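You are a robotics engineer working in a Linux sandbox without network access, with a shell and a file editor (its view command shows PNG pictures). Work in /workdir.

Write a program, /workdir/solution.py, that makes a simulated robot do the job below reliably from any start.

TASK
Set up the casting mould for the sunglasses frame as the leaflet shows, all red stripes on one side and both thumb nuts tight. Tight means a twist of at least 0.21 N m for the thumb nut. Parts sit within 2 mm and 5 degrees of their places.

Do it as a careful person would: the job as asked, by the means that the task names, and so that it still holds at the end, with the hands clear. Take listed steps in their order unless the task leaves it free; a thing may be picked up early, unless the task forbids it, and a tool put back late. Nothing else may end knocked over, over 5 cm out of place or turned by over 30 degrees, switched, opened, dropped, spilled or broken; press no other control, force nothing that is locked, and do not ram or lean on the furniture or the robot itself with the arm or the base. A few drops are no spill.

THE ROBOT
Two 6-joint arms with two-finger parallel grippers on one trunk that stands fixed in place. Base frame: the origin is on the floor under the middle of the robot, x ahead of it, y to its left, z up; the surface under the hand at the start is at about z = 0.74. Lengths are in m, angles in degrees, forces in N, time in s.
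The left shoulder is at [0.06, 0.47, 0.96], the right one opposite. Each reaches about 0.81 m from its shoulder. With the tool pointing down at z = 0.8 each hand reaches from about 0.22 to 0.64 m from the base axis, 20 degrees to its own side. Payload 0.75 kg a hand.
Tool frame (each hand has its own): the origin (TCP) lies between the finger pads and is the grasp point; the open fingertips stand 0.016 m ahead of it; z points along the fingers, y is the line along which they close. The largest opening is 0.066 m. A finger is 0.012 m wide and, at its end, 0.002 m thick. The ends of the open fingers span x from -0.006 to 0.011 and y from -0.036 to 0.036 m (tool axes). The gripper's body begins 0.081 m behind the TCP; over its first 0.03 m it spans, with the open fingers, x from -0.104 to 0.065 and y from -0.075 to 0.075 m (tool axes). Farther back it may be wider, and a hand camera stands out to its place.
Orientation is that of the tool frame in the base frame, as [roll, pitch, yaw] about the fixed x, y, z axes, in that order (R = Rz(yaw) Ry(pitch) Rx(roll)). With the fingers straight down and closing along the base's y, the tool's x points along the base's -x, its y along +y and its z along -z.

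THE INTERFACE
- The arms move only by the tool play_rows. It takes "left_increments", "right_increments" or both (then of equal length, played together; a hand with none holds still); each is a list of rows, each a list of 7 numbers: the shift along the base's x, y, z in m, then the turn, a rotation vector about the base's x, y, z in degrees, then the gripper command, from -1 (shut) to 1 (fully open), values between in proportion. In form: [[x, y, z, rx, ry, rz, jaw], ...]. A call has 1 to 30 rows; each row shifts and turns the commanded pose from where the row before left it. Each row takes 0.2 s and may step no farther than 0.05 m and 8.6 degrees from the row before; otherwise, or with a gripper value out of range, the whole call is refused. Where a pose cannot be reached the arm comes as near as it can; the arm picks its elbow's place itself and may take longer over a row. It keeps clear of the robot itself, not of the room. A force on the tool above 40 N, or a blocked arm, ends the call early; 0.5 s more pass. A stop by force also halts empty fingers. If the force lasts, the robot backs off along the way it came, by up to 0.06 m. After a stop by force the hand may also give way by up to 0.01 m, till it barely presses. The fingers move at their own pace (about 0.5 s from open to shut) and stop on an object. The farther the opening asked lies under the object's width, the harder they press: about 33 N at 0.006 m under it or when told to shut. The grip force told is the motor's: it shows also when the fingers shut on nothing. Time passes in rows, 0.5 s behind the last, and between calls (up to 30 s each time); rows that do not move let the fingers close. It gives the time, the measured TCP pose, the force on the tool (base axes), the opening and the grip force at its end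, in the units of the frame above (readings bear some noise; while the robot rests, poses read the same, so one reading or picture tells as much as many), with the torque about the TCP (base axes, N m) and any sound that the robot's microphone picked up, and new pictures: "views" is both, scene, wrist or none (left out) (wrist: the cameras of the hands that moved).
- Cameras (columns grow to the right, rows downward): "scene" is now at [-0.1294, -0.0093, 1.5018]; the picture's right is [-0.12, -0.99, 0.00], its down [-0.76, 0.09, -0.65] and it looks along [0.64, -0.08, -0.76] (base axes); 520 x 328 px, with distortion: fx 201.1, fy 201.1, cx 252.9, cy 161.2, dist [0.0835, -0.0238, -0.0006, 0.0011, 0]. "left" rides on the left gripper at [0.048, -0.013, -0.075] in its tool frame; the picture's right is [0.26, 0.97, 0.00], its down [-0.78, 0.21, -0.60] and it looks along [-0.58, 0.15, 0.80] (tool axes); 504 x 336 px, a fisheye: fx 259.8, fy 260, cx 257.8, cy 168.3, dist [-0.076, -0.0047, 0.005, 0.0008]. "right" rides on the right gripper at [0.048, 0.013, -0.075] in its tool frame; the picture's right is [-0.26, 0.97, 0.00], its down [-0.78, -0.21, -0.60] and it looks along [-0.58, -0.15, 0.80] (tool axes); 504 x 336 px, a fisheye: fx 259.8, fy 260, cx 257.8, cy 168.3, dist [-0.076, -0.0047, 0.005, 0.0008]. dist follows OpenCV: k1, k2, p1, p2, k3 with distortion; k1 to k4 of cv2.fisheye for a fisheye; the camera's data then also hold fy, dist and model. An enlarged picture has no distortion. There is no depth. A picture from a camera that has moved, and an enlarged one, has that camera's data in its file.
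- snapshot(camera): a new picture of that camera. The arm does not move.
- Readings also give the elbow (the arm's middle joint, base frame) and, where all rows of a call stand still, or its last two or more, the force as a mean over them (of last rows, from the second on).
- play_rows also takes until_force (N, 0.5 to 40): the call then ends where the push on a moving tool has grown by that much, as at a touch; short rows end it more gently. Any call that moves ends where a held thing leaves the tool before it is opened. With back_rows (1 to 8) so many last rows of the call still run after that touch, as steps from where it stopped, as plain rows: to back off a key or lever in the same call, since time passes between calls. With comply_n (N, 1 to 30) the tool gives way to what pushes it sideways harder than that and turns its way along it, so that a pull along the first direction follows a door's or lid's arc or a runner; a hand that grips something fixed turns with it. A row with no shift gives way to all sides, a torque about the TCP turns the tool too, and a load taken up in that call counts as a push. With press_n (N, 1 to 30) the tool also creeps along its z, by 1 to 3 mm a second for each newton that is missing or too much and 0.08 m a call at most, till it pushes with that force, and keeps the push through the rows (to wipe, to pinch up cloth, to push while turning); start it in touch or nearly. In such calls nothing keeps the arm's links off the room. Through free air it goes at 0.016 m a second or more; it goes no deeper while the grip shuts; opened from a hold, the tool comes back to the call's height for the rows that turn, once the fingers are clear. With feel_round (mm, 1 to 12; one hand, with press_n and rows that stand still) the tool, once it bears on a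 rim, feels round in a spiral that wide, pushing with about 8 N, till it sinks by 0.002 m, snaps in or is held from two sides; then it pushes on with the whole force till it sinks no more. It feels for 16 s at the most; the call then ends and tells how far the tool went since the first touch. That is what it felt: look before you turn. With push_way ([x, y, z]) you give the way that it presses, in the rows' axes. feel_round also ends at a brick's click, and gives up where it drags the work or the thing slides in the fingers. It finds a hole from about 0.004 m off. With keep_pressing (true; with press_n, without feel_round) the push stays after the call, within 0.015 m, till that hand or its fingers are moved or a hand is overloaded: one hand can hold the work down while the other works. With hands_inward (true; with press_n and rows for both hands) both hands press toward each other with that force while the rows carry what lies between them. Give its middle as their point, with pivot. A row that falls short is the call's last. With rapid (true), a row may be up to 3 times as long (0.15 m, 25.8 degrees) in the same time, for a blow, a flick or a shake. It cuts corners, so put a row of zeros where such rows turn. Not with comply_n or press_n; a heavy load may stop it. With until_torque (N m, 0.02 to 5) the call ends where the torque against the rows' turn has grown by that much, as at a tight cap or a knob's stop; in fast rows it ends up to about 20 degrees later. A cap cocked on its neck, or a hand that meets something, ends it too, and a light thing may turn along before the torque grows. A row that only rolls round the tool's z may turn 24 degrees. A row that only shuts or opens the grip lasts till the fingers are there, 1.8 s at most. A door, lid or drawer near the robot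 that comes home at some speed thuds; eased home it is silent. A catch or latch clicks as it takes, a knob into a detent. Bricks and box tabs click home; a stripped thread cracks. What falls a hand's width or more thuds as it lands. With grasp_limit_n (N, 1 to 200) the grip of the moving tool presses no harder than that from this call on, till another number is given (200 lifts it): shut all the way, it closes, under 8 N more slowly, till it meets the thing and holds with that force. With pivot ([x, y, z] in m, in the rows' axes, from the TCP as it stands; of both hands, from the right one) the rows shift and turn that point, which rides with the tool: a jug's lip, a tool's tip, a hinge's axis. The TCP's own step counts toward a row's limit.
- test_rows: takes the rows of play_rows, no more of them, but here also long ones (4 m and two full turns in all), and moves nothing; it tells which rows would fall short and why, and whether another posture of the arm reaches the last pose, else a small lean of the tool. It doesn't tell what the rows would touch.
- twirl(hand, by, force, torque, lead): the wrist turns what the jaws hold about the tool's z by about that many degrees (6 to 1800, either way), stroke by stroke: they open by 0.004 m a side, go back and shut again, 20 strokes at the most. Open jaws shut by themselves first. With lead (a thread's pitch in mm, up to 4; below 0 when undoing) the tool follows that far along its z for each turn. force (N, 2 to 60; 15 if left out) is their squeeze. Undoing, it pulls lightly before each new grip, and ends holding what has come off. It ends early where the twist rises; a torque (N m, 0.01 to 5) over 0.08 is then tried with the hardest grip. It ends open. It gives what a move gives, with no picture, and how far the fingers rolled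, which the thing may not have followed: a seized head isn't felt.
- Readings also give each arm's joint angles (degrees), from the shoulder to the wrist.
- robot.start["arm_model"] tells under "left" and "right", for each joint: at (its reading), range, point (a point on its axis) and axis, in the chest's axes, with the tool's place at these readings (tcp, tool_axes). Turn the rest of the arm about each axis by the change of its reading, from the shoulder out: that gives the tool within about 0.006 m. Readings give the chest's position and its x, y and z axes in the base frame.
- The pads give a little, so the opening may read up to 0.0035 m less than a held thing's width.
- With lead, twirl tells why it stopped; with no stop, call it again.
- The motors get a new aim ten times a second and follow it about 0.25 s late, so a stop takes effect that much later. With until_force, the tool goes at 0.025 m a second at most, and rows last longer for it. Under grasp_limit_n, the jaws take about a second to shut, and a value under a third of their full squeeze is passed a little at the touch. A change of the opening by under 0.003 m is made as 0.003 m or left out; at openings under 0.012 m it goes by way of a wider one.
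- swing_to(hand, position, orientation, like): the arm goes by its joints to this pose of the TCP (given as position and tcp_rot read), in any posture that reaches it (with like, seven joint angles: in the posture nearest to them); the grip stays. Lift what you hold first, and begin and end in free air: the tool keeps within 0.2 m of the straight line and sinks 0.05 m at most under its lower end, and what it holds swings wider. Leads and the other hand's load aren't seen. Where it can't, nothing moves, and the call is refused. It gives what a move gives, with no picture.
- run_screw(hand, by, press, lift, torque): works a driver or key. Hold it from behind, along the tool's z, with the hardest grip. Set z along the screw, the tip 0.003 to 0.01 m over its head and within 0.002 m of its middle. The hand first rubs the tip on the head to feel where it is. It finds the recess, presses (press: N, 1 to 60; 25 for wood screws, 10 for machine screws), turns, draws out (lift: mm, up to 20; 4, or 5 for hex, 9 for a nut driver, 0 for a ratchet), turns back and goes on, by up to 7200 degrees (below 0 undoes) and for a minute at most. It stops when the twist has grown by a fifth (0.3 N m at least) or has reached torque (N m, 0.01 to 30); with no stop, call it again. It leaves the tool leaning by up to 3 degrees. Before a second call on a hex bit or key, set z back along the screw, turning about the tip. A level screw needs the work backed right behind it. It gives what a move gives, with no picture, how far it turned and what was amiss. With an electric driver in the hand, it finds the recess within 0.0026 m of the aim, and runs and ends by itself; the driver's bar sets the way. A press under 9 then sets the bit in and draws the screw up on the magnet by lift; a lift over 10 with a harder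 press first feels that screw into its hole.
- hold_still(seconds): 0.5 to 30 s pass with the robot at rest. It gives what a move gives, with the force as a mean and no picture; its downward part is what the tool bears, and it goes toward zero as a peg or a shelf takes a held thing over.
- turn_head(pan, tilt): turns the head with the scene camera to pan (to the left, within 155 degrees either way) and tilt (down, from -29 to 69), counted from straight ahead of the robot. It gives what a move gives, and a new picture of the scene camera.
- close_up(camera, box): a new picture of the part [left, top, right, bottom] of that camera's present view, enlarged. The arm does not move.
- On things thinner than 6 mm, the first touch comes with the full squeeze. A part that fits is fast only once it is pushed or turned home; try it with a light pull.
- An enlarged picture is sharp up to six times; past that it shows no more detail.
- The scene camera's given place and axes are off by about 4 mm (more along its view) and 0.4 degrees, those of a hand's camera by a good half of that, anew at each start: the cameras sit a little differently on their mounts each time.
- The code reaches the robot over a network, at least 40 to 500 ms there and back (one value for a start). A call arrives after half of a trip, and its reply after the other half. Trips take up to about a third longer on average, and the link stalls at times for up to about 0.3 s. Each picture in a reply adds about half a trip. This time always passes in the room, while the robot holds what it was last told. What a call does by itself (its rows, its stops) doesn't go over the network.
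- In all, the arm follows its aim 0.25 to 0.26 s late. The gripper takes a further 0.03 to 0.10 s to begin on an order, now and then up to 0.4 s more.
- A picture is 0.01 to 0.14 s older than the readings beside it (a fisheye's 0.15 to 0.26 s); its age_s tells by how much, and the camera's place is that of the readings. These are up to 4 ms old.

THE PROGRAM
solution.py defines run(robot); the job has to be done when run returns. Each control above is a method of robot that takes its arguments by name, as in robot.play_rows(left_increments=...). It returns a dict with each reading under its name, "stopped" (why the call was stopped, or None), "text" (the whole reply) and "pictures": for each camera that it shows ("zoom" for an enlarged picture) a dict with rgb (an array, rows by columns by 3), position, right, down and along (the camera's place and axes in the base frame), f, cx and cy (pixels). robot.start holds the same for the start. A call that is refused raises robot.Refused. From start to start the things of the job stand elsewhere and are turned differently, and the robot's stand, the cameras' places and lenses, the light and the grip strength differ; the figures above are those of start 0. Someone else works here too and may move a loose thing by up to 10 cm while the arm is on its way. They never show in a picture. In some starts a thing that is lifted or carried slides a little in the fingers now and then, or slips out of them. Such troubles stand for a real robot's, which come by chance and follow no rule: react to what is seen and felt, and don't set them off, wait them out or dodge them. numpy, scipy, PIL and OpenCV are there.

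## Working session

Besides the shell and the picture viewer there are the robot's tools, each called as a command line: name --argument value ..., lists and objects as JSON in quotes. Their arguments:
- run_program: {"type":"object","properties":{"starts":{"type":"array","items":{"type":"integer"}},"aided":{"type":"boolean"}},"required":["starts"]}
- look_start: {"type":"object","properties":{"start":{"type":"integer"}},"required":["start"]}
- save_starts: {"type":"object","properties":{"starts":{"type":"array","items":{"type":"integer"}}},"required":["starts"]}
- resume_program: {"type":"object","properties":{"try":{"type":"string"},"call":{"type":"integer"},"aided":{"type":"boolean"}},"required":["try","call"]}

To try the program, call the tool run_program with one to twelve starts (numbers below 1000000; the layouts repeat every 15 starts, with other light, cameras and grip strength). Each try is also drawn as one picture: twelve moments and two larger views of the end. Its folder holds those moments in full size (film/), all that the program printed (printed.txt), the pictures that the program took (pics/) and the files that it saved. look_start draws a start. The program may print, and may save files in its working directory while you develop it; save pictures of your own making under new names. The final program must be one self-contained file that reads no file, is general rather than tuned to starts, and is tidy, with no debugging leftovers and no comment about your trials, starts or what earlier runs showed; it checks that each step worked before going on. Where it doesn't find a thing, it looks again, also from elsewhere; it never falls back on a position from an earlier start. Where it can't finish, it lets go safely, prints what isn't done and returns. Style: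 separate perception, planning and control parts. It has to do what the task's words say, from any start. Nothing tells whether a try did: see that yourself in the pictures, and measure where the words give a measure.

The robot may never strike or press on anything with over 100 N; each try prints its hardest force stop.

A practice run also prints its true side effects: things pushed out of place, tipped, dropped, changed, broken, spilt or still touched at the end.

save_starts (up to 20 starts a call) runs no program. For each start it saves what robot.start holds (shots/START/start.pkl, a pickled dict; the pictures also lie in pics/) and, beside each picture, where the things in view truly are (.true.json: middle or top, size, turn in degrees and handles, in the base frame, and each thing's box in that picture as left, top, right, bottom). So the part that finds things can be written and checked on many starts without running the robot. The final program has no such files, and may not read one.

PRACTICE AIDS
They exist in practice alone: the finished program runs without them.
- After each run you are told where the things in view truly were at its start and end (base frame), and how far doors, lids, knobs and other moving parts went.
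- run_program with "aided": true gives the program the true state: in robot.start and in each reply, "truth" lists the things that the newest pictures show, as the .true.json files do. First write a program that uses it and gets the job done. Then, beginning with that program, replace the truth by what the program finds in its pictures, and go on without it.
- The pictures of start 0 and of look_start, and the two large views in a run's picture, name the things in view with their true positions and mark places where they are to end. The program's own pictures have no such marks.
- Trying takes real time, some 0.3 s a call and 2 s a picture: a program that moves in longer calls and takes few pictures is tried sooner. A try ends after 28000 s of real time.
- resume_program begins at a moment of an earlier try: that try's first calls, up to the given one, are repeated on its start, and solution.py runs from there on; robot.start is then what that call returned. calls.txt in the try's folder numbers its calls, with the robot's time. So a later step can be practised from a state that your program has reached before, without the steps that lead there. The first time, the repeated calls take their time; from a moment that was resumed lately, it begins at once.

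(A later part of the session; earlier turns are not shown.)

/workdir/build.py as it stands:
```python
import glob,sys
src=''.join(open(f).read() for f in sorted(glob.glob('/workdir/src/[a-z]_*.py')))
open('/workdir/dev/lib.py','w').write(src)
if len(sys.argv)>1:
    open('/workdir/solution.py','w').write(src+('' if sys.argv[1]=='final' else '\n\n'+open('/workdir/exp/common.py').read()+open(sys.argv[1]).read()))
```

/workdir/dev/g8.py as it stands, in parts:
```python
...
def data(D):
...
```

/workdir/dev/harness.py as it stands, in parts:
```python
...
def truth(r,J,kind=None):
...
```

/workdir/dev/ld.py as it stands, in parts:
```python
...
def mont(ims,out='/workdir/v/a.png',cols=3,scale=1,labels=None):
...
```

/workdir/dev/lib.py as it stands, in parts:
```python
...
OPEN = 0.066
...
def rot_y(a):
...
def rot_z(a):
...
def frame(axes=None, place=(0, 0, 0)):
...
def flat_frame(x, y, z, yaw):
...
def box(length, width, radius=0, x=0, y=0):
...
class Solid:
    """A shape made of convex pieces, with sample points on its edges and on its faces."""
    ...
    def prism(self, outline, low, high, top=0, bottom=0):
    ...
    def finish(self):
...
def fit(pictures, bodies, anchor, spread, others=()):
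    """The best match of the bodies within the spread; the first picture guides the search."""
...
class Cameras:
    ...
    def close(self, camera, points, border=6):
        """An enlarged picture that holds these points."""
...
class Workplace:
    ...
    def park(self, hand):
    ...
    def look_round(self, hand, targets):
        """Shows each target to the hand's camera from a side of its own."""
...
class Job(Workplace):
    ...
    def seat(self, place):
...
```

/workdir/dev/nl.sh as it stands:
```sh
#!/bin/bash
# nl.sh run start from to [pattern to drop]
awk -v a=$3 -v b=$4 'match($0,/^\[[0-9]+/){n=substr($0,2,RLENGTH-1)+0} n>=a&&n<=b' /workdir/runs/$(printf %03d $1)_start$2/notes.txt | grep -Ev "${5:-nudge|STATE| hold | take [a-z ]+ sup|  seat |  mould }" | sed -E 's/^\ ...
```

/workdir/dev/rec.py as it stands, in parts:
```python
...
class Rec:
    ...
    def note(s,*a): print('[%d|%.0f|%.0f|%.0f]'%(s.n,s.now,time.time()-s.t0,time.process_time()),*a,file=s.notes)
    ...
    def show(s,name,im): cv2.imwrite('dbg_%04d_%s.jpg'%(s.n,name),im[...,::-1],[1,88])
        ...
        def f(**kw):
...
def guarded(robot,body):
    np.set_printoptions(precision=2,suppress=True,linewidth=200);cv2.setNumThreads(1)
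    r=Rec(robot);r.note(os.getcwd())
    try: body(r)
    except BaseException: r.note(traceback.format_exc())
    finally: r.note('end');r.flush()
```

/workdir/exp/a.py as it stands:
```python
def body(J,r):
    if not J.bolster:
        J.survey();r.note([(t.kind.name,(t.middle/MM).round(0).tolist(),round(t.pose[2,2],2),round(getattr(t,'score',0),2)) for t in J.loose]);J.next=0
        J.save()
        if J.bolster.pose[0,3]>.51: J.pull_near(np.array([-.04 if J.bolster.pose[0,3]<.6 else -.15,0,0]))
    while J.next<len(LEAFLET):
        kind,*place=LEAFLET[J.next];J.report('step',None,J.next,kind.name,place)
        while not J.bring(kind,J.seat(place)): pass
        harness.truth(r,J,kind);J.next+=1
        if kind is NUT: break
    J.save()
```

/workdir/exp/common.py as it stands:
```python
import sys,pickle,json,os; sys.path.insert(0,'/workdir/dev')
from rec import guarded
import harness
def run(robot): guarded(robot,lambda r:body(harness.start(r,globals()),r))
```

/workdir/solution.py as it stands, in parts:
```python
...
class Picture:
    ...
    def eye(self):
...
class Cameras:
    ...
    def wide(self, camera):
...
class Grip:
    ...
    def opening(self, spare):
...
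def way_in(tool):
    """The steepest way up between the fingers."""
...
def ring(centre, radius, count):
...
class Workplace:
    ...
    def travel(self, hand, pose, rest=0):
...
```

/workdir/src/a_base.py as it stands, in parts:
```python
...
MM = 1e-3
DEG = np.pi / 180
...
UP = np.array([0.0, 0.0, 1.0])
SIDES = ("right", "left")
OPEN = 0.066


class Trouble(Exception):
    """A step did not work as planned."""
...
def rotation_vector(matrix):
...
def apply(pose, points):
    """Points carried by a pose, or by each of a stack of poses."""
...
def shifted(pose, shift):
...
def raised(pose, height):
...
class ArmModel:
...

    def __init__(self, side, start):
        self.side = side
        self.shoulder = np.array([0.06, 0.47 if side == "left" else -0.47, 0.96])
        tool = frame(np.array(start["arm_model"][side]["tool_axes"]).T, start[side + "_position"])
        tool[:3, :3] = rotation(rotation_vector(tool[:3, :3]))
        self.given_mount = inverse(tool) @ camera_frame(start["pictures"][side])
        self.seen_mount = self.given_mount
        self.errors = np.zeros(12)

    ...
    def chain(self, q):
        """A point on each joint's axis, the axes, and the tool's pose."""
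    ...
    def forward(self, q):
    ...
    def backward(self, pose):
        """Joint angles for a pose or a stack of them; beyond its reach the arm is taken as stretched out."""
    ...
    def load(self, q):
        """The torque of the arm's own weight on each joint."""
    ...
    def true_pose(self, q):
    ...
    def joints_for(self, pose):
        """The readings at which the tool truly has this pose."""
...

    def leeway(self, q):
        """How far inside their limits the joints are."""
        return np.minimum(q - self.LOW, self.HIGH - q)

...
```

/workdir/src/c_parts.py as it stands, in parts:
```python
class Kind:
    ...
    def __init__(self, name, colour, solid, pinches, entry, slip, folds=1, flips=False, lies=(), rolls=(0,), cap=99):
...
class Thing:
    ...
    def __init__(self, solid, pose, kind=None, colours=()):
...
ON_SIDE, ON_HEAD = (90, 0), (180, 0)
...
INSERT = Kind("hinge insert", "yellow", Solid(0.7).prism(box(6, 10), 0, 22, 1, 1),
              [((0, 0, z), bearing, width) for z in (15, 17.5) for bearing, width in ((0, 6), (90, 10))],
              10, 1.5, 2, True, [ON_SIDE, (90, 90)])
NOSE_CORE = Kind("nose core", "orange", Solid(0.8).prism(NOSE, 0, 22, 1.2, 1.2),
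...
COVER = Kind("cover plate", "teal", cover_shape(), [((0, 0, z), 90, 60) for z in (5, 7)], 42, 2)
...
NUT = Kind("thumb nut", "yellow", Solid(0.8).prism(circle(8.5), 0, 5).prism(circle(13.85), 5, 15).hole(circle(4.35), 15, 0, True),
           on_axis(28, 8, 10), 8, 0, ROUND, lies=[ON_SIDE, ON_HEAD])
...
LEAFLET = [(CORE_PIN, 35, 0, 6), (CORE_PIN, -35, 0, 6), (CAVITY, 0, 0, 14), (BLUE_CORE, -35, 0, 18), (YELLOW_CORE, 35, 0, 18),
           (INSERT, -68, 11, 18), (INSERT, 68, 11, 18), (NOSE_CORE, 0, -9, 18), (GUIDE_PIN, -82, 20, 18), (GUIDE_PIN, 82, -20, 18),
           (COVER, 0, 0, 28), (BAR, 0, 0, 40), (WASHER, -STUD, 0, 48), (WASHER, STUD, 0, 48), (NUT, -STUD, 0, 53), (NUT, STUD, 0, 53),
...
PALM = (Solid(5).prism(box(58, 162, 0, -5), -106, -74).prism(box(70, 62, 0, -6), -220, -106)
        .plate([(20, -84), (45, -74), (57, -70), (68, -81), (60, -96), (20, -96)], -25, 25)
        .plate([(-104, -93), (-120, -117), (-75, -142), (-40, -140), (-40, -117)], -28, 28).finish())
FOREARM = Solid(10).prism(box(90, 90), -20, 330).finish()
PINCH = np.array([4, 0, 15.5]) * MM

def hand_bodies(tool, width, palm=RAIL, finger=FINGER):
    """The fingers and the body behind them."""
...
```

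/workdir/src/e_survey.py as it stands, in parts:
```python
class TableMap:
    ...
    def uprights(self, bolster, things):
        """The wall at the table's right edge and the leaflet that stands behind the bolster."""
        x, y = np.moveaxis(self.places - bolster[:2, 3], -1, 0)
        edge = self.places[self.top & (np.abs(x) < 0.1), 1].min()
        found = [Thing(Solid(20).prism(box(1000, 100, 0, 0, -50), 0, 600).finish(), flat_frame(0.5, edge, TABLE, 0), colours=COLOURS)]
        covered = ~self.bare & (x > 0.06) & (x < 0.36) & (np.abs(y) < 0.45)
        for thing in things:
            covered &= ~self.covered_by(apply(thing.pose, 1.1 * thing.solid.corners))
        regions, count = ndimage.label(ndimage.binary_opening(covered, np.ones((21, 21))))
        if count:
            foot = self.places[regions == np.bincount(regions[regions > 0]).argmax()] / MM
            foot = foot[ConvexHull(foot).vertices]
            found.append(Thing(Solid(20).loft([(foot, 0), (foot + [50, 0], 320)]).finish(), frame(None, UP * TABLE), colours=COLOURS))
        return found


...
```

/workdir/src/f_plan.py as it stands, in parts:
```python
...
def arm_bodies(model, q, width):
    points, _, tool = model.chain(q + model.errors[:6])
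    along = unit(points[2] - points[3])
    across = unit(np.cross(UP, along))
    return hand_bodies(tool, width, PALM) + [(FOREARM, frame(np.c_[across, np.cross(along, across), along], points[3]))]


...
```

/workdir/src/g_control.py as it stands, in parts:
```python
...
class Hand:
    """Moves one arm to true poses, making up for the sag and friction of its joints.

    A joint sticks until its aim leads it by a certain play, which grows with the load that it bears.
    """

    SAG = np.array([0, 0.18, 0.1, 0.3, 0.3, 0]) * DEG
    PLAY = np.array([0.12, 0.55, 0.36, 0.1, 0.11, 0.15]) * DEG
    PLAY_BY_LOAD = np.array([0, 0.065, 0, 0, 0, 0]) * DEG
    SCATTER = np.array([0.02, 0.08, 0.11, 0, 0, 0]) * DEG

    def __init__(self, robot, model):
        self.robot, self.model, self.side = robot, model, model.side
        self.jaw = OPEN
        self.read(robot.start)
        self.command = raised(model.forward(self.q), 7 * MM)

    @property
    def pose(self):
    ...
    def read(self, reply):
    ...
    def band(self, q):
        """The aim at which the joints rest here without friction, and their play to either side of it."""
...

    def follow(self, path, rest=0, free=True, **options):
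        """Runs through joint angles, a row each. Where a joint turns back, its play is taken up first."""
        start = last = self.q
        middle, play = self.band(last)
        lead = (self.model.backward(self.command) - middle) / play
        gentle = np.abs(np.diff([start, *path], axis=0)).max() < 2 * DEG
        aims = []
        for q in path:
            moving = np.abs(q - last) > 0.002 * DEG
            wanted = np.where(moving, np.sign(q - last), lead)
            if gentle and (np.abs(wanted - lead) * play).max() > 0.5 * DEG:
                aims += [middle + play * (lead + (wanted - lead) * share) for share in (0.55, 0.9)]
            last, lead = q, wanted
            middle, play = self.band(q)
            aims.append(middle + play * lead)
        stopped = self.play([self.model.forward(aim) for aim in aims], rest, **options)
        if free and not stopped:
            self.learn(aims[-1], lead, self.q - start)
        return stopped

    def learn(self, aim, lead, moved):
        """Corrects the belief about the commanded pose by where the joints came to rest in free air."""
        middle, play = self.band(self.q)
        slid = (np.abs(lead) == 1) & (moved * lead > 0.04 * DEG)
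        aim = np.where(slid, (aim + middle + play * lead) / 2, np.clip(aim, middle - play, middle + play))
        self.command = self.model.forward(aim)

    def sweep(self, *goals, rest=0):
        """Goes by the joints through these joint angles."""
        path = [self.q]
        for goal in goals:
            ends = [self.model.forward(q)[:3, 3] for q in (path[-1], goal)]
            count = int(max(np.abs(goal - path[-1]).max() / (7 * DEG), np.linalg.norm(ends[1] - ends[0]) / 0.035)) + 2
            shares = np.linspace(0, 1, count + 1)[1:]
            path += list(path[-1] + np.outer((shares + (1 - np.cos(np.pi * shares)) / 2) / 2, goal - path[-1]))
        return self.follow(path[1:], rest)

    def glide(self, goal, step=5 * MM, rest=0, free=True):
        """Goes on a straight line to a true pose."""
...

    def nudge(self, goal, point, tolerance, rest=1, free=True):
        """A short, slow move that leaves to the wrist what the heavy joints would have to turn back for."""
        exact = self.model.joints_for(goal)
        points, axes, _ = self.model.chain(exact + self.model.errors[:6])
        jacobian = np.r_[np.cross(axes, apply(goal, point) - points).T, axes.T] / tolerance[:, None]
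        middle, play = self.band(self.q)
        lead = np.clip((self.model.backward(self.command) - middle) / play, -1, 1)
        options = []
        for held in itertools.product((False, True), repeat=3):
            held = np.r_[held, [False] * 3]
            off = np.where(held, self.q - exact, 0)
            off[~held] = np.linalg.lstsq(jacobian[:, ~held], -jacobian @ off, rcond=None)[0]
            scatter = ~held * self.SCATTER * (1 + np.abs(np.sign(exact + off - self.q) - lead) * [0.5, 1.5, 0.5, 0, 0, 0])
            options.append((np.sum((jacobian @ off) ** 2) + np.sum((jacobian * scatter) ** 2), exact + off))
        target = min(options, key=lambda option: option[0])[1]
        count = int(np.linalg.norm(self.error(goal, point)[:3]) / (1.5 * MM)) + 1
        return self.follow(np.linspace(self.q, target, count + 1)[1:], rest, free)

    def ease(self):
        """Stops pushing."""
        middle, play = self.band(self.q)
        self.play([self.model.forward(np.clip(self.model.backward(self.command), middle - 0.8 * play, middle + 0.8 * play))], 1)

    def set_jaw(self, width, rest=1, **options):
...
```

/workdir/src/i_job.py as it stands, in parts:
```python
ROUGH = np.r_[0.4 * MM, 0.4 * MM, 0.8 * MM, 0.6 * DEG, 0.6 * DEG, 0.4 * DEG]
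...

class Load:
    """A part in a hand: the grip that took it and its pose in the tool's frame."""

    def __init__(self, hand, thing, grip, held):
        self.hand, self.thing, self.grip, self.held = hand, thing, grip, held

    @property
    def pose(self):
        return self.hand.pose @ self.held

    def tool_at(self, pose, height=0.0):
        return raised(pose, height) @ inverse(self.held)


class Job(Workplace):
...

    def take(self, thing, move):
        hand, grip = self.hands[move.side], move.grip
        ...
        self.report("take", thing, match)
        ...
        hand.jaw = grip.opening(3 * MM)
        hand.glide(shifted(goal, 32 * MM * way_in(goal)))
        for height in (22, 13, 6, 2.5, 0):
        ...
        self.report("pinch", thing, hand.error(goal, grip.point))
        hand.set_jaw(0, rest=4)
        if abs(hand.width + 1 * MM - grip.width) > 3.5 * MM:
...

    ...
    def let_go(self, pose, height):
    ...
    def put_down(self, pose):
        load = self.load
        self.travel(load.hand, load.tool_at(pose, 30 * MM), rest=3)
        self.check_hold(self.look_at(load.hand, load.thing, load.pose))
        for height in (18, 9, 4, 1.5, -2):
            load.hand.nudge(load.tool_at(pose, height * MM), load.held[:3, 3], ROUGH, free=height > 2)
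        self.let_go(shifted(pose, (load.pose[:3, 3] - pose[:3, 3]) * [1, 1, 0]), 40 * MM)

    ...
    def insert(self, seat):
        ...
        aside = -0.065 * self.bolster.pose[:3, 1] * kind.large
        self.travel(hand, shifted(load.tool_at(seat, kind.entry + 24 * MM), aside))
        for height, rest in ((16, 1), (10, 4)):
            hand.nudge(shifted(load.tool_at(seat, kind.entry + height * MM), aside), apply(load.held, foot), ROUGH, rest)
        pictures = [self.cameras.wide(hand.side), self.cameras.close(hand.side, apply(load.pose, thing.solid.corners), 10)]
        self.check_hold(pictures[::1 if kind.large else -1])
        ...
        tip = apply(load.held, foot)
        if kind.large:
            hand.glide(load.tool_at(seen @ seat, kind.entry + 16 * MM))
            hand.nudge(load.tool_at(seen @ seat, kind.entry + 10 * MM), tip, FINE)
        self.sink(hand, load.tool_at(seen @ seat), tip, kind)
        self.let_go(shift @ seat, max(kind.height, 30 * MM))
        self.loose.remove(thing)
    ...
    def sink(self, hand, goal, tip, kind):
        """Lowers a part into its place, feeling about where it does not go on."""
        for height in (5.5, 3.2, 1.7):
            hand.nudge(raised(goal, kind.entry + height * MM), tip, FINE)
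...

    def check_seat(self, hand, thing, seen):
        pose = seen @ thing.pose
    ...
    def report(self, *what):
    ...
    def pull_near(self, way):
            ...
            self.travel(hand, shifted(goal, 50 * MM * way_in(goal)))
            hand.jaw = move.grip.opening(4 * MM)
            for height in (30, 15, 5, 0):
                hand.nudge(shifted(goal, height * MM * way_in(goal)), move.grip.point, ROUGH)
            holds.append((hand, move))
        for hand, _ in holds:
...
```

```bash
cd /workdir && python3 - <<'EOF'
p='/workdir/src/a_base.py';s=open(p).read()
s=s.replace('''    def leeway(self, q):''','''    def posture(self, goal, point, q, held):
        """Readings near q that bring a point of the tool to its goal with some joints held; the tool leans for it."""
        free = ~np.isin(np.arange(6), held)
        weights = np.r_[1 / MM, 1 / MM, free[1] / MM, np.array([0.1, 0.1, 0.3]) / DEG]
        for _ in range(4):
            points, axes, tool = self.chain(q + self.errors[:6])
            jacobian = np.r_[np.cross(axes, apply(tool, point) - points).T, axes.T] * free
            miss = np.r_[apply(goal, point) - apply(tool, point), rotation_vector(goal[:3, :3] @ tool[:3, :3].T)]
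            q = q + np.linalg.lstsq(jacobian * weights[:, None], miss * weights, rcond=1e-6)[0]
        return q

    def leeway(self, q):''')
s=s.replace('''    def __init__(self, side, start):
        self.side = side
        self.shoulder''','''    def __init__(self, side, start):
        self.side = side
        self.shoulder''')
s=s.replace('''SIDES = ("right", "left")
''','''SIDES = ("right", "left")
SHOULDER, ELBOW = 1, 2
''').replace("free[1] / MM","free[SHOULDER] / MM")
open(p,'w').write(s)

p='/workdir/src/g_control.py';s=open(p).read()
s=s.replace('''    SCATTER = np.array([0.02, 0.08, 0.11, 0, 0, 0]) * DEG
''','''    IDLE_LEAD = np.array([0.7, 0.75, 0, 0.7, 0.7, 0.7])
''')
a=s.index('    def follow(');b=s.index('    def sweep(')
s=s[:a]+'''    def follow(self, path, rest=0, free=True, **options):
        """Runs through joint angles, a row each. Where a joint turns back, its play is taken up first."""
        start = last = self.q
        middle, play = self.band(last)
        lead = (self.model.backward(self.command) - middle) / play
        gentle = np.abs(np.diff([start, *path], axis=0)).max() < 2 * DEG
        aims = []
        for q in path:
            moving = np.abs(q - last) > 0.002 * DEG
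            wanted = np.where(moving, np.sign(q - last), np.clip(lead, -self.IDLE_LEAD, self.IDLE_LEAD))
            if gentle and (np.abs(wanted - lead) * play).max() > 0.5 * DEG:
                aims += [middle + play * (lead + (wanted - lead) * share) for share in (0.55, 0.9)]
            last, lead = q, wanted
            middle, play = self.band(q)
            aims.append(middle + play * lead)
        stopped = self.play([self.model.forward(aim) for aim in aims], rest, **options)
        if free and not stopped:
            self.learn(aims[-1], lead, self.q - start)
        return stopped

    def learn(self, aim, lead, moved):
        """Corrects the belief about the commanded pose by where the joints came to rest in free air."""
        middle, play = self.band(self.q)
        slid = (moved * lead >= 0) & (np.abs(moved) > np.where(np.abs(lead) == 1, 0.04, 0.12) * DEG)
        aim = np.where(slid, (aim + middle + play * np.sign(moved)) / 2, np.clip(aim, middle - play, middle + play))
        self.command = self.model.forward(aim)

'''+s[b:]
a=s.index('    def nudge(');b=s.index('    def ease(')
s=s[:a]+'''    def poised(self, goal, point, offset):
        """A pose off the goal from which the elbow need not move to get there."""
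        return self.model.true_pose(self.model.posture(shifted(goal, offset), point, self.model.joints_for(goal), [ELBOW]))

    def nudge(self, goal, point, rest=1, free=True):
        """A short, slow move with the elbow still. The shoulder does not turn back for a small error of height."""
        error = self.error(goal, point)
        target = self.model.posture(goal, point, self.q, [ELBOW, SHOULDER][:1 + (-3 * MM < error[2] < 0.8 * MM)])
        count = int(np.linalg.norm(error[:3]) / (1.5 * MM)) + 1
        return self.follow(np.linspace(self.q, target, count + 1)[1:], rest, free)

    def settle(self, goal, point, tolerance, free=True):
        """Nudges until the point is over its goal."""
        for _ in range(6):
            self.nudge(goal, point, free=free)
            error = self.error(goal, point)
            if np.hypot(*error[:2]) < tolerance and error[2] < 1.5 * MM:
                break

    def bear(self, goals, point, force):
        """Pushes down with this force while the light joints lead the point through the goals."""
        points, axes, tool = self.model.chain(self.q)
        push = -force * self.SAG * np.cross(axes, apply(tool, point) - points)[:, 2]
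        last, aims = self.q, []
        for goal in goals:
            q = self.model.posture(goal, point, self.q, [ELBOW, SHOULDER])
            lead = np.clip((q - last) / (0.03 * DEG), -1, 1) + np.eye(6)[SHOULDER]
            middle, play = self.band(q)
            last, aims = q, aims + [middle + play * lead + push]
        ramp = np.linspace(self.model.backward(self.command), aims[0], int(force / 4) + 3)[1:-1]
        self.play([self.model.forward(aim) for aim in [*ramp, *aims]], 1)

'''+s[b:]
open(p,'w').write(s)

p='/workdir/src/i_job.py';s=open(p).read()
a=s.index('ROUGH =');b=s.index('class Load')
s=s[:a]+s[b:]
a=s.index('        hand.glide(shifted(goal, 32');b=s.index('        hand.set_jaw(0, rest=4)')
s=s[:a]+'''        self.reach(hand, goal, grip.point)
'''+s[b:]
s=s.replace('''    def take(self''','''    def reach(self, hand, goal, point):
        """Lowers the open fingers round something."""
        hand.glide(hand.poised(goal, point, 30 * MM * way_in(goal)))
        for height, tolerance in ((20, 1.2), (9, 1.2), (3, 1.5), (0, 1.5)):
            hand.settle(shifted(goal, height * MM * way_in(goal)), point, tolerance * MM, free=height > 5)
        self.report("pinch", None, hand.error(goal, point))

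    def take(self''')
s=s.replace('''        self.travel(load.hand, load.tool_at(pose, 30 * MM), rest=3)''','''        self.travel(load.hand, load.hand.poised(load.tool_at(pose), load.held[:3, 3], 30 * MM * UP), rest=3)''')
s=s.replace("load.held[:3, 3], ROUGH, free","load.held[:3, 3], free")
a=s.index('        self.travel(hand, shifted(load.tool_at(seat, kind.entry + 24');b=s.index('        pictures = [self.cameras.wide(hand.side), self')
s=s[:a]+'''        mouth = shifted(load.tool_at(seat, kind.entry), aside)
        self.travel(hand, hand.poised(mouth, apply(load.held, foot), 24 * MM * UP))
        hand.nudge(raised(mouth, 13 * MM), apply(load.held, foot), rest=4)
'''+s[b:]
a=s.index('        if kind.large:\n            hand.glide');b=s.index('        self.let_go(shift @ seat')
s=s[:a]+'''        goal = load.tool_at(seen @ seat)
        poised = hand.poised(raised(goal, kind.entry / 2), tip, (kind.entry / 2 + 14 * MM) * UP)
        if np.abs(hand.error(poised, tip) / np.repeat([6 * MM, 1 * DEG], 3)).max() > 1:
            hand.glide(poised)
        self.sink(hand, goal, tip, kind)
'''+s[b:]
a=s.index('        for height in (5.5, 3.2');b=s.index('    def check_seat')
s=s[:a]+'''        hand.nudge(raised(goal, kind.entry + 8 * MM), tip)
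        hand.settle(raised(goal, kind.entry + 3.5 * MM), tip, 0.4 * MM)
        self.report("near", None, hand.error(raised(goal, kind.entry), tip))
        level, end = kind.entry, 7.5 * MM * (kind is NUT)
        while level > end + 1.5 * MM:
            needed = max(level - 2.2 * MM, end + 1.5 * MM)
            hand.nudge(raised(goal, max(level - (4 if level > kind.entry - 3 * MM else 8) * MM, end - 1.5 * MM)), tip, free=False)
            self.report("sink", None, hand.error(goal, tip))
            for radius, force in ((0.7, 3), (1.3, 3), (2, 3), (2.8, 3), (1.5, 7), (3.5, 4), (1, 12), (1.5, 18), (1, 25), (0, 0)):
                level = hand.error(goal, tip)[2]
                if level < needed:
                    break
                if not force:
                    raise Trouble("the %s does not go into its place" % kind.name)
                hand.bear([shifted(goal, offset) for offset in ring(0, radius * MM, 10) + [0]], tip, force)
                self.report("bear", None, radius, force, hand.error(goal, tip), hand.force)
            goal = shifted(goal, hand.error(goal, tip)[:3] * [0.5, 0.5, 0])
        if kind is not NUT:
            hand.bear([goal], tip, 10)
            self.report("home", None, hand.error(goal, tip), hand.force)

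'''+s[b:]
s=s.replace('''            hand.jaw = move.grip.opening(4 * MM)
            for height in (30, 15, 5, 0):
                hand.nudge(shifted(goal, height * MM * way_in(goal)), move.grip.point, ROUGH)
''','''            hand.jaw = move.grip.opening(5 * MM)
            self.reach(hand, goal, move.grip.point)
''')
open(p,'w').write(s)
p='/workdir/src/c_parts.py';s=open(p).read()
s=s.replace("(INSERT, -68, 11, 18), (INSERT, 68, 11, 18)","(INSERT, -68, 11, 19), (INSERT, 68, 11, 19)").replace("              10, 1.5, 2, True, [ON_SIDE, (90, 90)])","              9, 1.5, 2, True, [ON_SIDE, (90, 90)])")
open(p,'w').write(s)
p='/workdir/dev/rec.py';s=open(p).read()
s=s.replace("r.note(traceback.format_exc())","r.note('FAIL',' < '.join('%s:%d'%(f.name,f.lineno) for f in traceback.extract_tb(sys.exc_info()[2])[:1:-1]),repr(sys.exc_info()[1]))").replace("cv2,os","cv2,os,sys")
open(p,'w').write(s)
EOF
ls runs/015_start0/state*; echo /workdir/runs/015_start0/state_0406.pk > exp/from.txt; python3 build.py exp/a.py; grep -n "ROUGH\|FINE" solution.py
```

```text
runs/015_start0/state_0083.pk
runs/015_start0/state_0113.pk
runs/015_start0/state_0141.pk
runs/015_start0/state_0170.pk
runs/015_start0/state_0212.pk
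runs/015_start0/state_0241.pk
runs/015_start0/state_0267.pk
runs/015_start0/state_0296.pk
runs/015_start0/state_0324.pk
runs/015_start0/state_0351.pk
runs/015_start0/state_0378.pk
runs/015_start0/state_0406.pk
```

resume_program --try "015_start0" --call 406 --aided true

```text
start 0: the program ran to its end; ended at 924 s after 57 calls; force stops 0; side effects: mould upper is still touched; picture: runs/016_start0/film.png
truly, at the start (base frame, m): cavity plate middle [0.435, 0.284, 0.766], turned -105.0 degrees; cover plate middle [0.529, 0.258, 0.765], turned -105.0 degrees; clamp bar middle [0.606, 0.237, 0.763], turned -105.0 degrees; blue lens core middle [0.607, -0.424, 0.763], turned 152.0 degrees; yellow lens core middle [0.407, -0.251, 0.763], turned -90.0 degrees; nose core middle [0.569, -0.207, 0.763], turned 34.0 degrees; hinge insert middle [0.464, -0.223, 0.756], turned -90.0 degrees; guide pin middle [0.464, -0.305, 0.756], turned -90.0 degrees; thick washer middle [0.521, -0.233, 0.761], turned -90.0 degrees; hinge insert middle [0.367, -0.288, 0.751], turned -149.0 degrees; guide pin middle [0.366, -0.247, 0.751], turned -177.0 degrees; thick washer middle [0.521, -0.289, 0.761], turned -90.0 degrees; vent riser middle [0.45, -0.459, 0.762], turned -7.0 degrees; pouring funnel middle [0.587, -0.325, 0.767], turned -90.0 degrees; thumb nut middle [0.547, -0.384, 0.759], turned 96.0 degrees; thumb nut middle [0.45, -0.344, 0.759], turned -130.0 degrees
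truly, at the end (base frame, m): cavity plate middle [0.487, -0.042, 0.761], turned -91.0 degrees; cover plate middle [0.486, -0.042, 0.781], turned -90.0 degrees; clamp bar middle [0.606, 0.237, 0.763], turned -105.0 degrees; blue lens core middle [0.487, -0.008, 0.769], turned -91.0 degrees; yellow lens core middle [0.486, -0.077, 0.769], turned -90.0 degrees; core pin middle [0.486, -0.077, 0.76], turned 81.0 degrees; thick washer middle [0.519, -0.233, 0.761], turned -90.0 degrees; vent riser middle [0.632, -0.25, 0.762], turned -142.0 degrees; hinge insert middle [0.497, -0.11, 0.77], turned 89.0 degrees; thick washer middle [0.519, -0.289, 0.761], turned -90.0 degrees; vent riser middle [0.45, -0.459, 0.762], turned -7.0 degrees; pouring funnel middle [0.585, -0.325, 0.767], turned -90.0 degrees; thumb nut middle [0.545, -0.384, 0.759], turned 96.0 degrees; thumb nut middle [0.448, -0.344, 0.759], turned -130.0 degrees; bolster plate middle [0.487, -0.042, 0.775], turned -91.0 degrees; left mould parts board middle [0.517, 0.261, 0.749], turned -105.0 degrees
```

```bash
cd /workdir
dev/nl.sh 16 0 406 999 'STATE| hold |  mould '
```

```text
406 RESUMED /workdir/runs/015_start0/state_0406.pk
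406 step 10 cover plate [0, 0, 28]
406 plan cover plate left cost 1.34 w60 final True lean 40>40 q [-41. 61. 53. -43. 47. -104.] end [488. -42. 768.]
410 fit take mm [-4.8 1.58 1.36] deg [0.32 0.56 0.26] sup 0.79 n 3774
410 take cover plate sup 0.79 n 3774
412 nudge z45.2 err [0.74 -0.07 2.46] [-0.17 -0.35 0.15] dq [-0.13 0.6 -0.04] F [-4. 1. 5.] w66.0
413 nudge z45.2 err [1.49 -0.06 2.04] [-0.16 -0.67 0.11] dq [-0.02 0.01 0.01] F [2. -0. 5.] w66.0
414 nudge z45.2 err [-1.33 0.11 -0.7] [0.16 0.03 -0.13] dq [-0.06 0.26 0.03] F [-13. 1. 4.] w66.0
415 nudge z45.2 err [0.41 0.02 -1.49] [0.05 -0.34 0.09] dq [0.02 0.11 -0.05] F [1. -0. 2.] w66.0
416 nudge z34.2 err [-1.89 0.08 -1.37] [-0.01 0.16 -0.2] dq [0.04 1.28 -0.03] F [-12. 3. 5.] w66.0
417 nudge z34.2 err [-0.31 0.1 -1.79] [-0.03 -0.23 -0.18] dq [-0.01 0.09 -0.15] F [-11. 3. 4.] w66.0
418 nudge z28.2 err [0.43 -0.48 -1.78] [-0.15 -0.28 0.28] dq [-0.01 0.65 0.1] F [3. 0. 4.] w66.0
419 nudge z25.2 err [-0.71 -0.64 -2.06] [-0.2 -0.1 0.05] dq [-0. 0.41 -0.03] F [-5. 0. 6.] w66.0
419 pinch [-0.8 -0.53 -2.06] [-0.2 -0.1 0.05]
423 fit check_hold mm [0.25 0.26 0.25] deg [-0.07 -0.04 -0.05] sup 0.72 n 3185
423 replan cover plate left cost 1.07 w60 final True lean 40>40 q [-41. 61. 53. -43. 47. -104.] end [488. -42. 768.]
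425 nudge z83.0 err [3.12 1.29 3.34] [-0.24 -0.86 0.31] dq [0.2 0.99 -0.06] F [-2. 1. 2.] w59.2
427 fit check_hold mm [-0.09 -0.01 0.02] deg [-0.14 -0.01 -0.1] sup 0.71 n 3185
427 fit sight_mould mm [-0.4 -0.36 1.13] deg [-0.28 0.38 -0.3] sup 0.78 n 1564
427 receiver sup 0.83 n 629
429 nudge z79.0 err [-0.64 1.15 0.33] [-0.45 -0.41 -0.22] dq [0.22 0.6 -0.11] F [-8. 5. 3.] w59.2
430 nudge z74.5 err [0.1 0.99 1.33] [-0.45 -0.41 0.08] dq [-0.06 0.36 -0.02] F [-1. 3. 4.] w59.2
431 nudge z74.5 err [-0.97 0.27 -3.43] [-0.24 -0.12 0.02] dq [-0.05 0.42 0.02] F [-17. 16. 3.] w59.2
432 nudge z74.5 err [-0.3 0.24 -3.16] [-0.05 -0.28 0.25] dq [-0.11 -0.01 -0.14] F [2. -2. -9.] w59.2
432 near [-0.07 0.37 0.34] [-0.05 -0.28 0.25]
433 nudge z67.0 err [0.07 0.26 1.36] [-0.16 -0.58 0.01] dq [0.01 0.3 0.06] F [-21. 16. 2.] w59.2
433 sink [0.22 0.15 39.36] [-0.16 -0.58 0.01]
434 nudge z64.3 err [-0.12 0.43 2.98] [-0.06 -0.58 -0.09] dq [0.02 0.13 -0.11] F [-10. 10. 5.] w59.2
434 sink [0.19 0.4 38.33] [-0.06 -0.58 -0.09]
435 bear 0.7 3 [-0.18 0.51 35.82] [-0.05 -0.35 -0.19] [-0.7 1.4 2.2]
436 nudge z56.8 err [0.83 -0.91 4.39] [-0.46 -0.48 -0.06] dq [-0.06 0.4 0.14] F [-4. 4. 4.] w59.2
436 sink [0.04 -1.23 32.21] [-0.46 -0.48 -0.06]
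437 nudge z53.2 err [0.67 0.03 4.09] [-0.45 -0.41 0.07] dq [0.04 0.43 -0.08] F [-4. 5. 5.] w59.2
437 sink [0.53 -0.41 28.31] [-0.45 -0.41 0.07]
438 nudge z49.3 err [0.1 -0.07 4.31] [-0.47 -0.71 0.13] dq [-0.07 0.11 0.54] F [-8. 8. 4.] w59.2
438 sink [0.03 -0.12 24.61] [-0.47 -0.71 0.13]
439 nudge z45.6 err [0.13 -0.02 4.94] [-0.66 -0.55 0.2] dq [0.06 0.35 0.01] F [-4. 4. 6.] w59.2
439 sink [0.09 -0.09 21.55] [-0.66 -0.55 0.2]
440 nudge z42.5 err [0.32 -0.25 6.25] [-0.87 -0.76 0.19] dq [-0.02 0.09 0.29] F [4. -1. 6.] w59.2
440 sink [0.08 -0.39 19.79] [-0.87 -0.76 0.19]
441 bear 0.7 3 [-1.04 1.07 16.13] [-0.58 -0.93 -0.08] [7.9 -7.7 1.5]
442 nudge z37.1 err [0.53 -0.57 6.41] [-1.1 -1.2 -0.02] dq [-0.01 0.22 0.16] F [-2. 4. 6.] w59.2
442 sink [0.03 -0.78 14.54] [-1.1 -1.2 -0.02]
443 bear 0.7 3 [-0.48 0.24 12.31] [-0.99 -1.05 0.05] [-1.1 1.6 2.5]
444 nudge z33.3 err [1.12 -0. 8.06] [-1.22 -1.56 0.01] dq [-0.03 0.04 0.02] F [2. 2. 6.] w59.2
444 sink [0.85 -0.73 12.37] [-1.22 -1.56 0.01]
445 bear 0.7 3 [-0.39 0.31 9.72] [-1.02 -1.43 -0.03] [-1.3 2. 1.8]
446 nudge z30.7 err [0.8 -0.09 8.05] [-1.24 -1.71 -0.07] dq [-0.01 0.08 -0.06] F [-6. 7. 6.] w59.2
446 sink [0.55 -0.59 9.77] [-1.24 -1.71 -0.07]
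447 bear 0.7 3 [-0.04 0.11 8.77] [-1.22 -1.56 0.1] [7.8 -6.6 1.9]
448 bear 1.3 3 [0.11 -0.31 7.99] [-1.74 -1.83 0.17] [6. -4.1 0.9]
449 bear 2 3 [0.21 -0.49 7.87] [-2.15 -1.87 0.14] [5.5 -2.4 2.5]
450 bear 2.8 3 [0.17 -0.5 7.88] [-2.16 -2.09 0.23] [1.8 -0.5 3.3]
451 bear 1.5 7 [0.19 -0.47 7.86] [-2.49 -2.36 0.1] [9. -7.8 5.1]
452 bear 3.5 4 [0.36 -0.8 7.79] [-2.6 -2.57 0.2] [12.8 -7.7 2.4]
453 bear 1 12 [0.48 -0.92 7.01] [-2.71 -2.63 0.27] [10.9 -6.6 8.9]
454 nudge z28.0 err [0.93 -0.37 8.13] [-2.84 -2.91 0.14] dq [-0.02 -0. 0.05] F [-12. 12. 8.] w59.2
454 sink [0.46 -0.89 7.14] [-2.84 -2.91 0.14]
455 bear 0.7 3 [0.24 -0.58 7.04] [-2.82 -2.7 0.24] [-3. 4.9 4.6]
456 bear 1.3 3 [0.24 -0.58 7.04] [-2.82 -2.7 0.24] [7.2 -2.8 4.8]
457 bear 2 3 [0.38 -0.67 7.02] [-2.73 -2.85 0.27] [-5.1 4.7 3.8]
458 bear 2.8 3 [0.25 -0.58 6.93] [-2.74 -3. 0.4] [-6.4 5.4 4.9]
459 bear 1.5 7 [0.34 -0.64 6.9] [-3.04 -3.05 0.37] [1.9 0. 6.6]
460 bear 3.5 4 [0.14 -0.32 6.78] [-2.94 -2.98 0.4] [-0.8 2.8 5.]
461 bear 1 12 [0.24 -0.46 6.72] [-3.14 -3.04 0.37] [2.4 -0.2 9.4]
462 bear 1.5 18 [0.27 -0.46 6.73] [-3.15 -3.11 0.44] [-0.9 2. 14.3]
463 bear 1 25 [0.05 -0.3 6.97] [-3.34 -3.02 0.48] [7.7 -5. 18.4]
463 FAIL sink:1745 < insert:1724 < bring:1783 < body:1832 Trouble('the cover plate does not go into its place')
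463 end
```

```bash
cd /workdir && cat > exp/b.py <<'EOF'
def body(J,r):
    r.n=463;h=J.hands['left'];h.read(r.start);h.command=h.model.forward(h.band(h.q)[0]);h.jaw=0
    h.follow([h.q],1);h.set_jaw(OPEN,3);h.glide(raised(h.pose,.06));J.park(h)
    cover=[t for t in J.loose if t.kind is COVER][0];cover.pose=J.seat((0,0,35));h=J.hands['right']
    for x in(-60,0,60,60):
        for t in J.look_round(h,[J.seat((x,0,40))[:3,3]]): r.show('look',J.cameras.close('right',t,75).data['rgb'])
    J.park(h)
    r.show('scene',J.cameras.close('scene',apply(cover.pose,cover.solid.corners)).data['rgb']);harness.truth(r,J)
EOF
python3 build.py exp/b.py; ls runs/016_start0 | head -30 | tr '\n' ' '; tail -2 runs/016_start0/calls.txt
```

```text
calls.txt dbg_0410_take.jpg dbg_0423_check_hold.jpg dbg_0427_check_hold.jpg dbg_0427_sight_mould.jpg film film.png log.pk notes.txt pics printed.txt solution.py state_0406.pk 462 919.4 s play_rows
463 923.8 s play_rows
```

resume_program --try "016_start0" --call 463 --aided true

```text
start 0: the program ran to its end; ended at 940 s after 6 calls; force stops 0; side effects: none; picture: runs/017_start0/film.png
truly, at the start (base frame, m): cavity plate middle [0.435, 0.284, 0.766], turned -105.0 degrees; cover plate middle [0.529, 0.258, 0.765], turned -105.0 degrees; clamp bar middle [0.606, 0.237, 0.763], turned -105.0 degrees; blue lens core middle [0.607, -0.424, 0.763], turned 152.0 degrees; yellow lens core middle [0.407, -0.251, 0.763], turned -90.0 degrees; nose core middle [0.569, -0.207, 0.763], turned 34.0 degrees; hinge insert middle [0.464, -0.223, 0.756], turned -90.0 degrees; guide pin middle [0.464, -0.305, 0.756], turned -90.0 degrees; thick washer middle [0.521, -0.233, 0.761], turned -90.0 degrees; hinge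 insert middle [0.367, -0.288, 0.751], turned -149.0 degrees; guide pin middle [0.366, -0.247, 0.751], turned -177.0 degrees; thick washer middle [0.521, -0.289, 0.761], turned -90.0 degrees; vent riser middle [0.45, -0.459, 0.762], turned -7.0 degrees; pouring funnel middle [0.587, -0.325, 0.767], turned -90.0 degrees; thumb nut middle [0.547, -0.384, 0.759], turned 96.0 degrees; thumb nut middle [0.45, -0.344, 0.759], turned -130.0 degrees
truly, at the end (base frame, m): cavity plate middle [0.473, -0.037, 0.761], turned -86.0 degrees; cover plate middle [0.472, -0.036, 0.774], turned -86.0 degrees; clamp bar middle [0.606, 0.237, 0.763], turned -105.0 degrees; blue lens core middle [0.47, -0.003, 0.769], turned -86.0 degrees; yellow lens core middle [0.476, -0.071, 0.769], turned -86.0 degrees; thick washer middle [0.519, -0.289, 0.761], turned -90.0 degrees; vent riser middle [0.45, -0.459, 0.762], turned -7.0 degrees; pouring funnel middle [0.585, -0.325, 0.767], turned -90.0 degrees; thumb nut middle [0.545, -0.384, 0.759], turned 96.0 degrees; thumb nut middle [0.448, -0.344, 0.759], turned -130.0 degrees; left mould parts board middle [0.517, 0.261, 0.749], turned -105.0 degrees
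```

```bash
cd /workdir && cat runs/017_start0/notes.txt | cut -c1-250; ls runs/017_start0/film; cd dev; python3 -c "
from ld import *
L=load(17,0)
for e in L[1:]: r=e['r'];print(e['name'],r.get('left_position'),r.get('left_width'),r.get('left_contact_force'),r.get('stopped'))"
```

```text
[0|924|0|1] /workdir/runs/017_start0
[406|924|0|1] RESUMED /workdir/runs/015_start0/state_0406.pk
[469|940|54|1] STOPPED play_rows stopped in row 15 (right hand): the arm was blocked (upper arm on something outside); the commanded pose is now the measured one
[469|940|54|1] FAIL play:1356 < follow:1375 < sweep:1395 < travel:1492 < look_round:1530 < body:1830 Trouble('the right arm was stopped: stopped in row 15 (right hand): the arm was blocked (upper arm on something outside); the commanded pose is now t
[469|940|54|1] end
00_786s.png
01_786s.png
02_828s.png
03_828s.png
04_828s.png
05_873s.png
06_873s.png
07_919s.png
08_919s.png
09_919s.png
10_940s.png
11_940s.png
play_rows [0.4865, -0.0283, 0.7881] 0.0592 [8.6, -4.2, 17.6] None
play_rows [0.4831, -0.0226, 0.7696] 0.066 [7.3, -4.1, 10.1] None
play_rows [0.4739, -0.0078, 0.7814] 0.066 [22.9, -16.5, -11.8] None
play_rows [0.4686, -0.0028, 0.79] 0.066 [3.5, -0.7, -9.6] None
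play_rows [0.2444, 0.4167, 1.047] 0.066 [9.9, -4.4, 4.4] None
play_rows [0.2436, 0.4175, 1.0462] 0.066 [-0.1, 0.5, 1.4] stopped in row 15 (right hand): the arm was blocked (upper arm on something outside); the commanded pose is now the measured one
```

```bash
cd /workdir/dev; python3 -c "
from ld import *;from lib import *
L=load(17,0);print(L[-1]['r']['text']);print(L[-2]['r']['right_joint angles']);print(np.array(L[-1]['kw']['right_increments']).round(3)[[0,5,10,13,14,15,-5]],len(L[-1]['kw']['right_increments']))
g=lambda p:cv2.imread(sorted(glob.glob(p))[-1])[...,::-1]
mont([g('../runs/017_start0/film/11*'),g('../runs/017_start0/film/09*')],cols=2)"
```

```text
time: 939.9
left_position: [0.2436, 0.4175, 1.0462]
left_tcp_rot: [179.6, 0.1, 178.2]
left_contact_force: [-0.1, 0.5, 1.4]
left_ft_torque: [-0.06, 0.12, -0.04]
left_width: 0.066
left_grasp_force: 0.2
left_joint angles: [16.4, -32.1, 0.0, 122.1, -0.4, 90.1, 14.6]
left_elbow: [-0.0451, 0.5013, 1.246]
right_position: [0.2225, -0.3761, 1.1078]
right_tcp_rot: [-165.5, 8.2, -113.7]
right_contact_force: [5.6, -0.3, 3.8]
right_ft_torque: [-0.08, 0.17, -0.03]
right_width: 0.0126
right_grasp_force: 0.1
right_joint angles: [40.2, -41.2, 0.0, 116.9, -9.5, 90.6, -26.4]
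right_elbow: [-0.057, -0.5691, 1.2249]
right joints allow a turn about the tool's z of: [200.0, -150.0]
the right upper arm leant on something, up to 46 N
chest position: [0.0001, 0.0006, 0.9601]
chest axes: [[1.0, 0.0001, 0.0], [-0.0001, 1.0, -0.0006], [0.0, 0.0006, 1.0]]
head pan, tilt: [0.0, 44.1]
hardest press of base, trunk or arm so far: 45 N
stops so far: 1
stopped in row 15 (right hand): the arm was blocked (upper arm on something outside); the commanded pose is now the measured one
[3.8, -32.7, 0.0, 121.8, -2.7, 90.8, 1.9]
[[-0.001  0.008  0.003 -0.004 -1.108  4.947 -0.621]
 [-0.002  0.007  0.005 -0.375 -1.149  4.577 -0.621]
 [-0.003  0.007  0.005 -0.557 -1.251  4.506 -0.621]
 [-0.005  0.011  0.008 -1.147 -2.206  7.165 -0.621]
 [-0.005  0.009  0.007 -1.009 -1.863  5.791 -0.621]
 [-0.004  0.006  0.005 -0.789 -1.42   4.261 -0.621]
 [-0.004  0.006  0.005 -0.789 -1.42   4.261 -0.621]] 20
```

View /workdir/v/a.png

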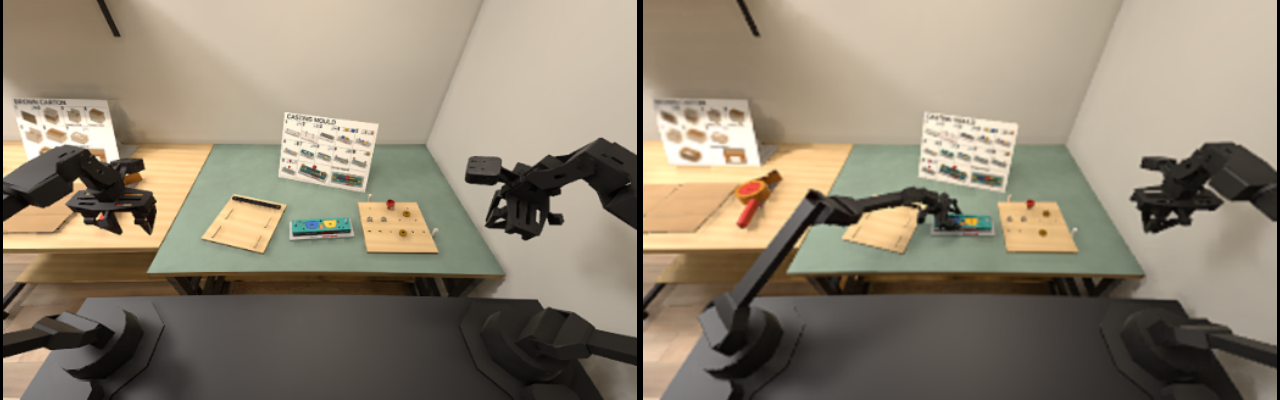

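```bash
cd /workdir && python3 - <<'EOF'
p='/workdir/src/c_parts.py';s=open(p).read()
s=s.replace('''PINCH = np''','''UPPER_ARM = Solid(10).prism(box(90, 100), 100, 340).finish()
PINCH = np''')
open(p,'w').write(s)
p='/workdir/src/f_plan.py';s=open(p).read()
s=s.replace('''    return hand_bodies(tool, width, PALM) + [(FOREARM, frame(np.c_[across, np.cross(along, across), along], points[3]))]''',
'''    return hand_bodies(tool, width, PALM) + [(FOREARM, frame(np.c_[across, np.cross(along, across), along], points[3])),
                                             (UPPER_ARM, frame(rot_z(q[0]) @ rot_y(q[1]), model.shoulder))]''')
open(p,'w').write(s)
p='/workdir/src/e_survey.py';s=open(p).read()
s=s.replace("prism(box(1000, 100, 0, 0, -50), 0, 600).finish(), flat_frame(0.5, edge","prism(box(1400, 100, 0, 0, -50), 0, 700).finish(), flat_frame(0.3, edge")
open(p,'w').write(s)
EOF
cat > exp/b.py <<'EOF'
def body(J,r):
    from ld import load
    r.n=446;h=J.hands['left'];h.read(r.start);h.command=h.model.forward([e for e in load(16,0) if 'aim' in e and abs(e['r']['time']-r.start['time'])<.05][0]['aim']);h.jaw=0
    cover=[t for t in J.loose if t.kind is COVER][0];J.loose.remove(cover)
    def look():
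        P=[J.cameras.wide('left'),J.cameras.close('left',apply(J.seat((0,0,35)),cover.solid.corners))]
        m=fit(P,[(cover.solid,J.seat((0,0,35)))],J.seat((0,0,41)),np.r_[2*MM,2*MM,4*MM,2*DEG,3*DEG,1*DEG]);r.show('look',P[1].data['rgb'])
    h.play([],3);look();h.ease();h.set_jaw(OPEN,5);look();harness.truth(r,J,COVER)
EOF
python3 build.py exp/b.py
```

```text
(no output)
```

resume_program --try "016_start0" --call 446 --aided true

```text
start 0: the program ran to its end; ended at 871 s after 7 calls; force stops 0; side effects: none; picture: runs/018_start0/film.png
truly, at the start (base frame, m): cavity plate middle [0.435, 0.284, 0.766], turned -105.0 degrees; cover plate middle [0.529, 0.258, 0.765], turned -105.0 degrees; clamp bar middle [0.606, 0.237, 0.763], turned -105.0 degrees; blue lens core middle [0.607, -0.424, 0.763], turned 152.0 degrees; yellow lens core middle [0.407, -0.251, 0.763], turned -90.0 degrees; nose core middle [0.569, -0.207, 0.763], turned 34.0 degrees; hinge insert middle [0.464, -0.223, 0.756], turned -90.0 degrees; guide pin middle [0.464, -0.305, 0.756], turned -90.0 degrees; thick washer middle [0.521, -0.233, 0.761], turned -90.0 degrees; hinge insert middle [0.367, -0.288, 0.751], turned -149.0 degrees; guide pin middle [0.366, -0.247, 0.751], turned -177.0 degrees; thick washer middle [0.521, -0.289, 0.761], turned -90.0 degrees; vent riser middle [0.45, -0.459, 0.762], turned -7.0 degrees; pouring funnel middle [0.587, -0.325, 0.767], turned -90.0 degrees; thumb nut middle [0.547, -0.384, 0.759], turned 96.0 degrees; thumb nut middle [0.45, -0.344, 0.759], turned -130.0 degrees
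truly, at the end (base frame, m): cavity plate middle [0.487, -0.042, 0.761], turned -91.0 degrees; cover plate middle [0.487, -0.043, 0.781], turned -91.0 degrees; clamp bar middle [0.606, 0.237, 0.763], turned -105.0 degrees; blue lens core middle [0.487, -0.007, 0.769], turned -91.0 degrees; yellow lens core middle [0.486, -0.076, 0.769], turned -91.0 degrees; nose core middle [0.478, -0.042, 0.769], turned -91.0 degrees; hinge insert middle [0.499, 0.028, 0.769], turned -91.0 degrees; core pin middle [0.486, -0.077, 0.76], turned 81.0 degrees; thick washer middle [0.519, -0.233, 0.761], turned -90.0 degrees; vent riser middle [0.632, -0.25, 0.762], turned -142.0 degrees; hinge insert middle [0.497, -0.11, 0.77], turned 89.0 degrees; guide pin middle [0.465, -0.124, 0.769], turned 143.0 degrees; core pin middle [0.487, -0.007, 0.76], turned -125.0 degrees; thick washer middle [0.519, -0.289, 0.761], turned -90.0 degrees; vent riser middle [0.45, -0.459, 0.762], turned -7.0 degrees; pouring funnel middle [0.585, -0.325, 0.767], turned -90.0 degrees
```

```bash
cd /workdir && dev/nl.sh 18 0 0 999; cd dev; python3 -c "
from ld import *
f=sorted(glob.glob('../runs/018_start0/dbg*look*'));print(f)
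g=lambda p:cv2.imread(p)[...,::-1]
mont([g(x)[:,-504:] for x in f[:2]],cols=2,scale=1.3)"
```

```text
0 /workdir/runs/018_start0
406 RESUMED /workdir/runs/015_start0/state_0406.pk
449 fit look mm [0.707 -0.578 3.735] deg [1.547 2.198 -0.247] sup 0.69 n 3232
453 fit look mm [1.048 -0.541 1.474] deg [-0.017 3.782 -0.183] sup 0.70 n 3381
453 TRUTH [('cavity plate', [487.0, -42.0, 761.0]), ('cover plate', [487.0, -43.0, 781.0])]
453 end
['../runs/018_start0/dbg_0449_look.jpg', '../runs/018_start0/dbg_0453_look.jpg']
```

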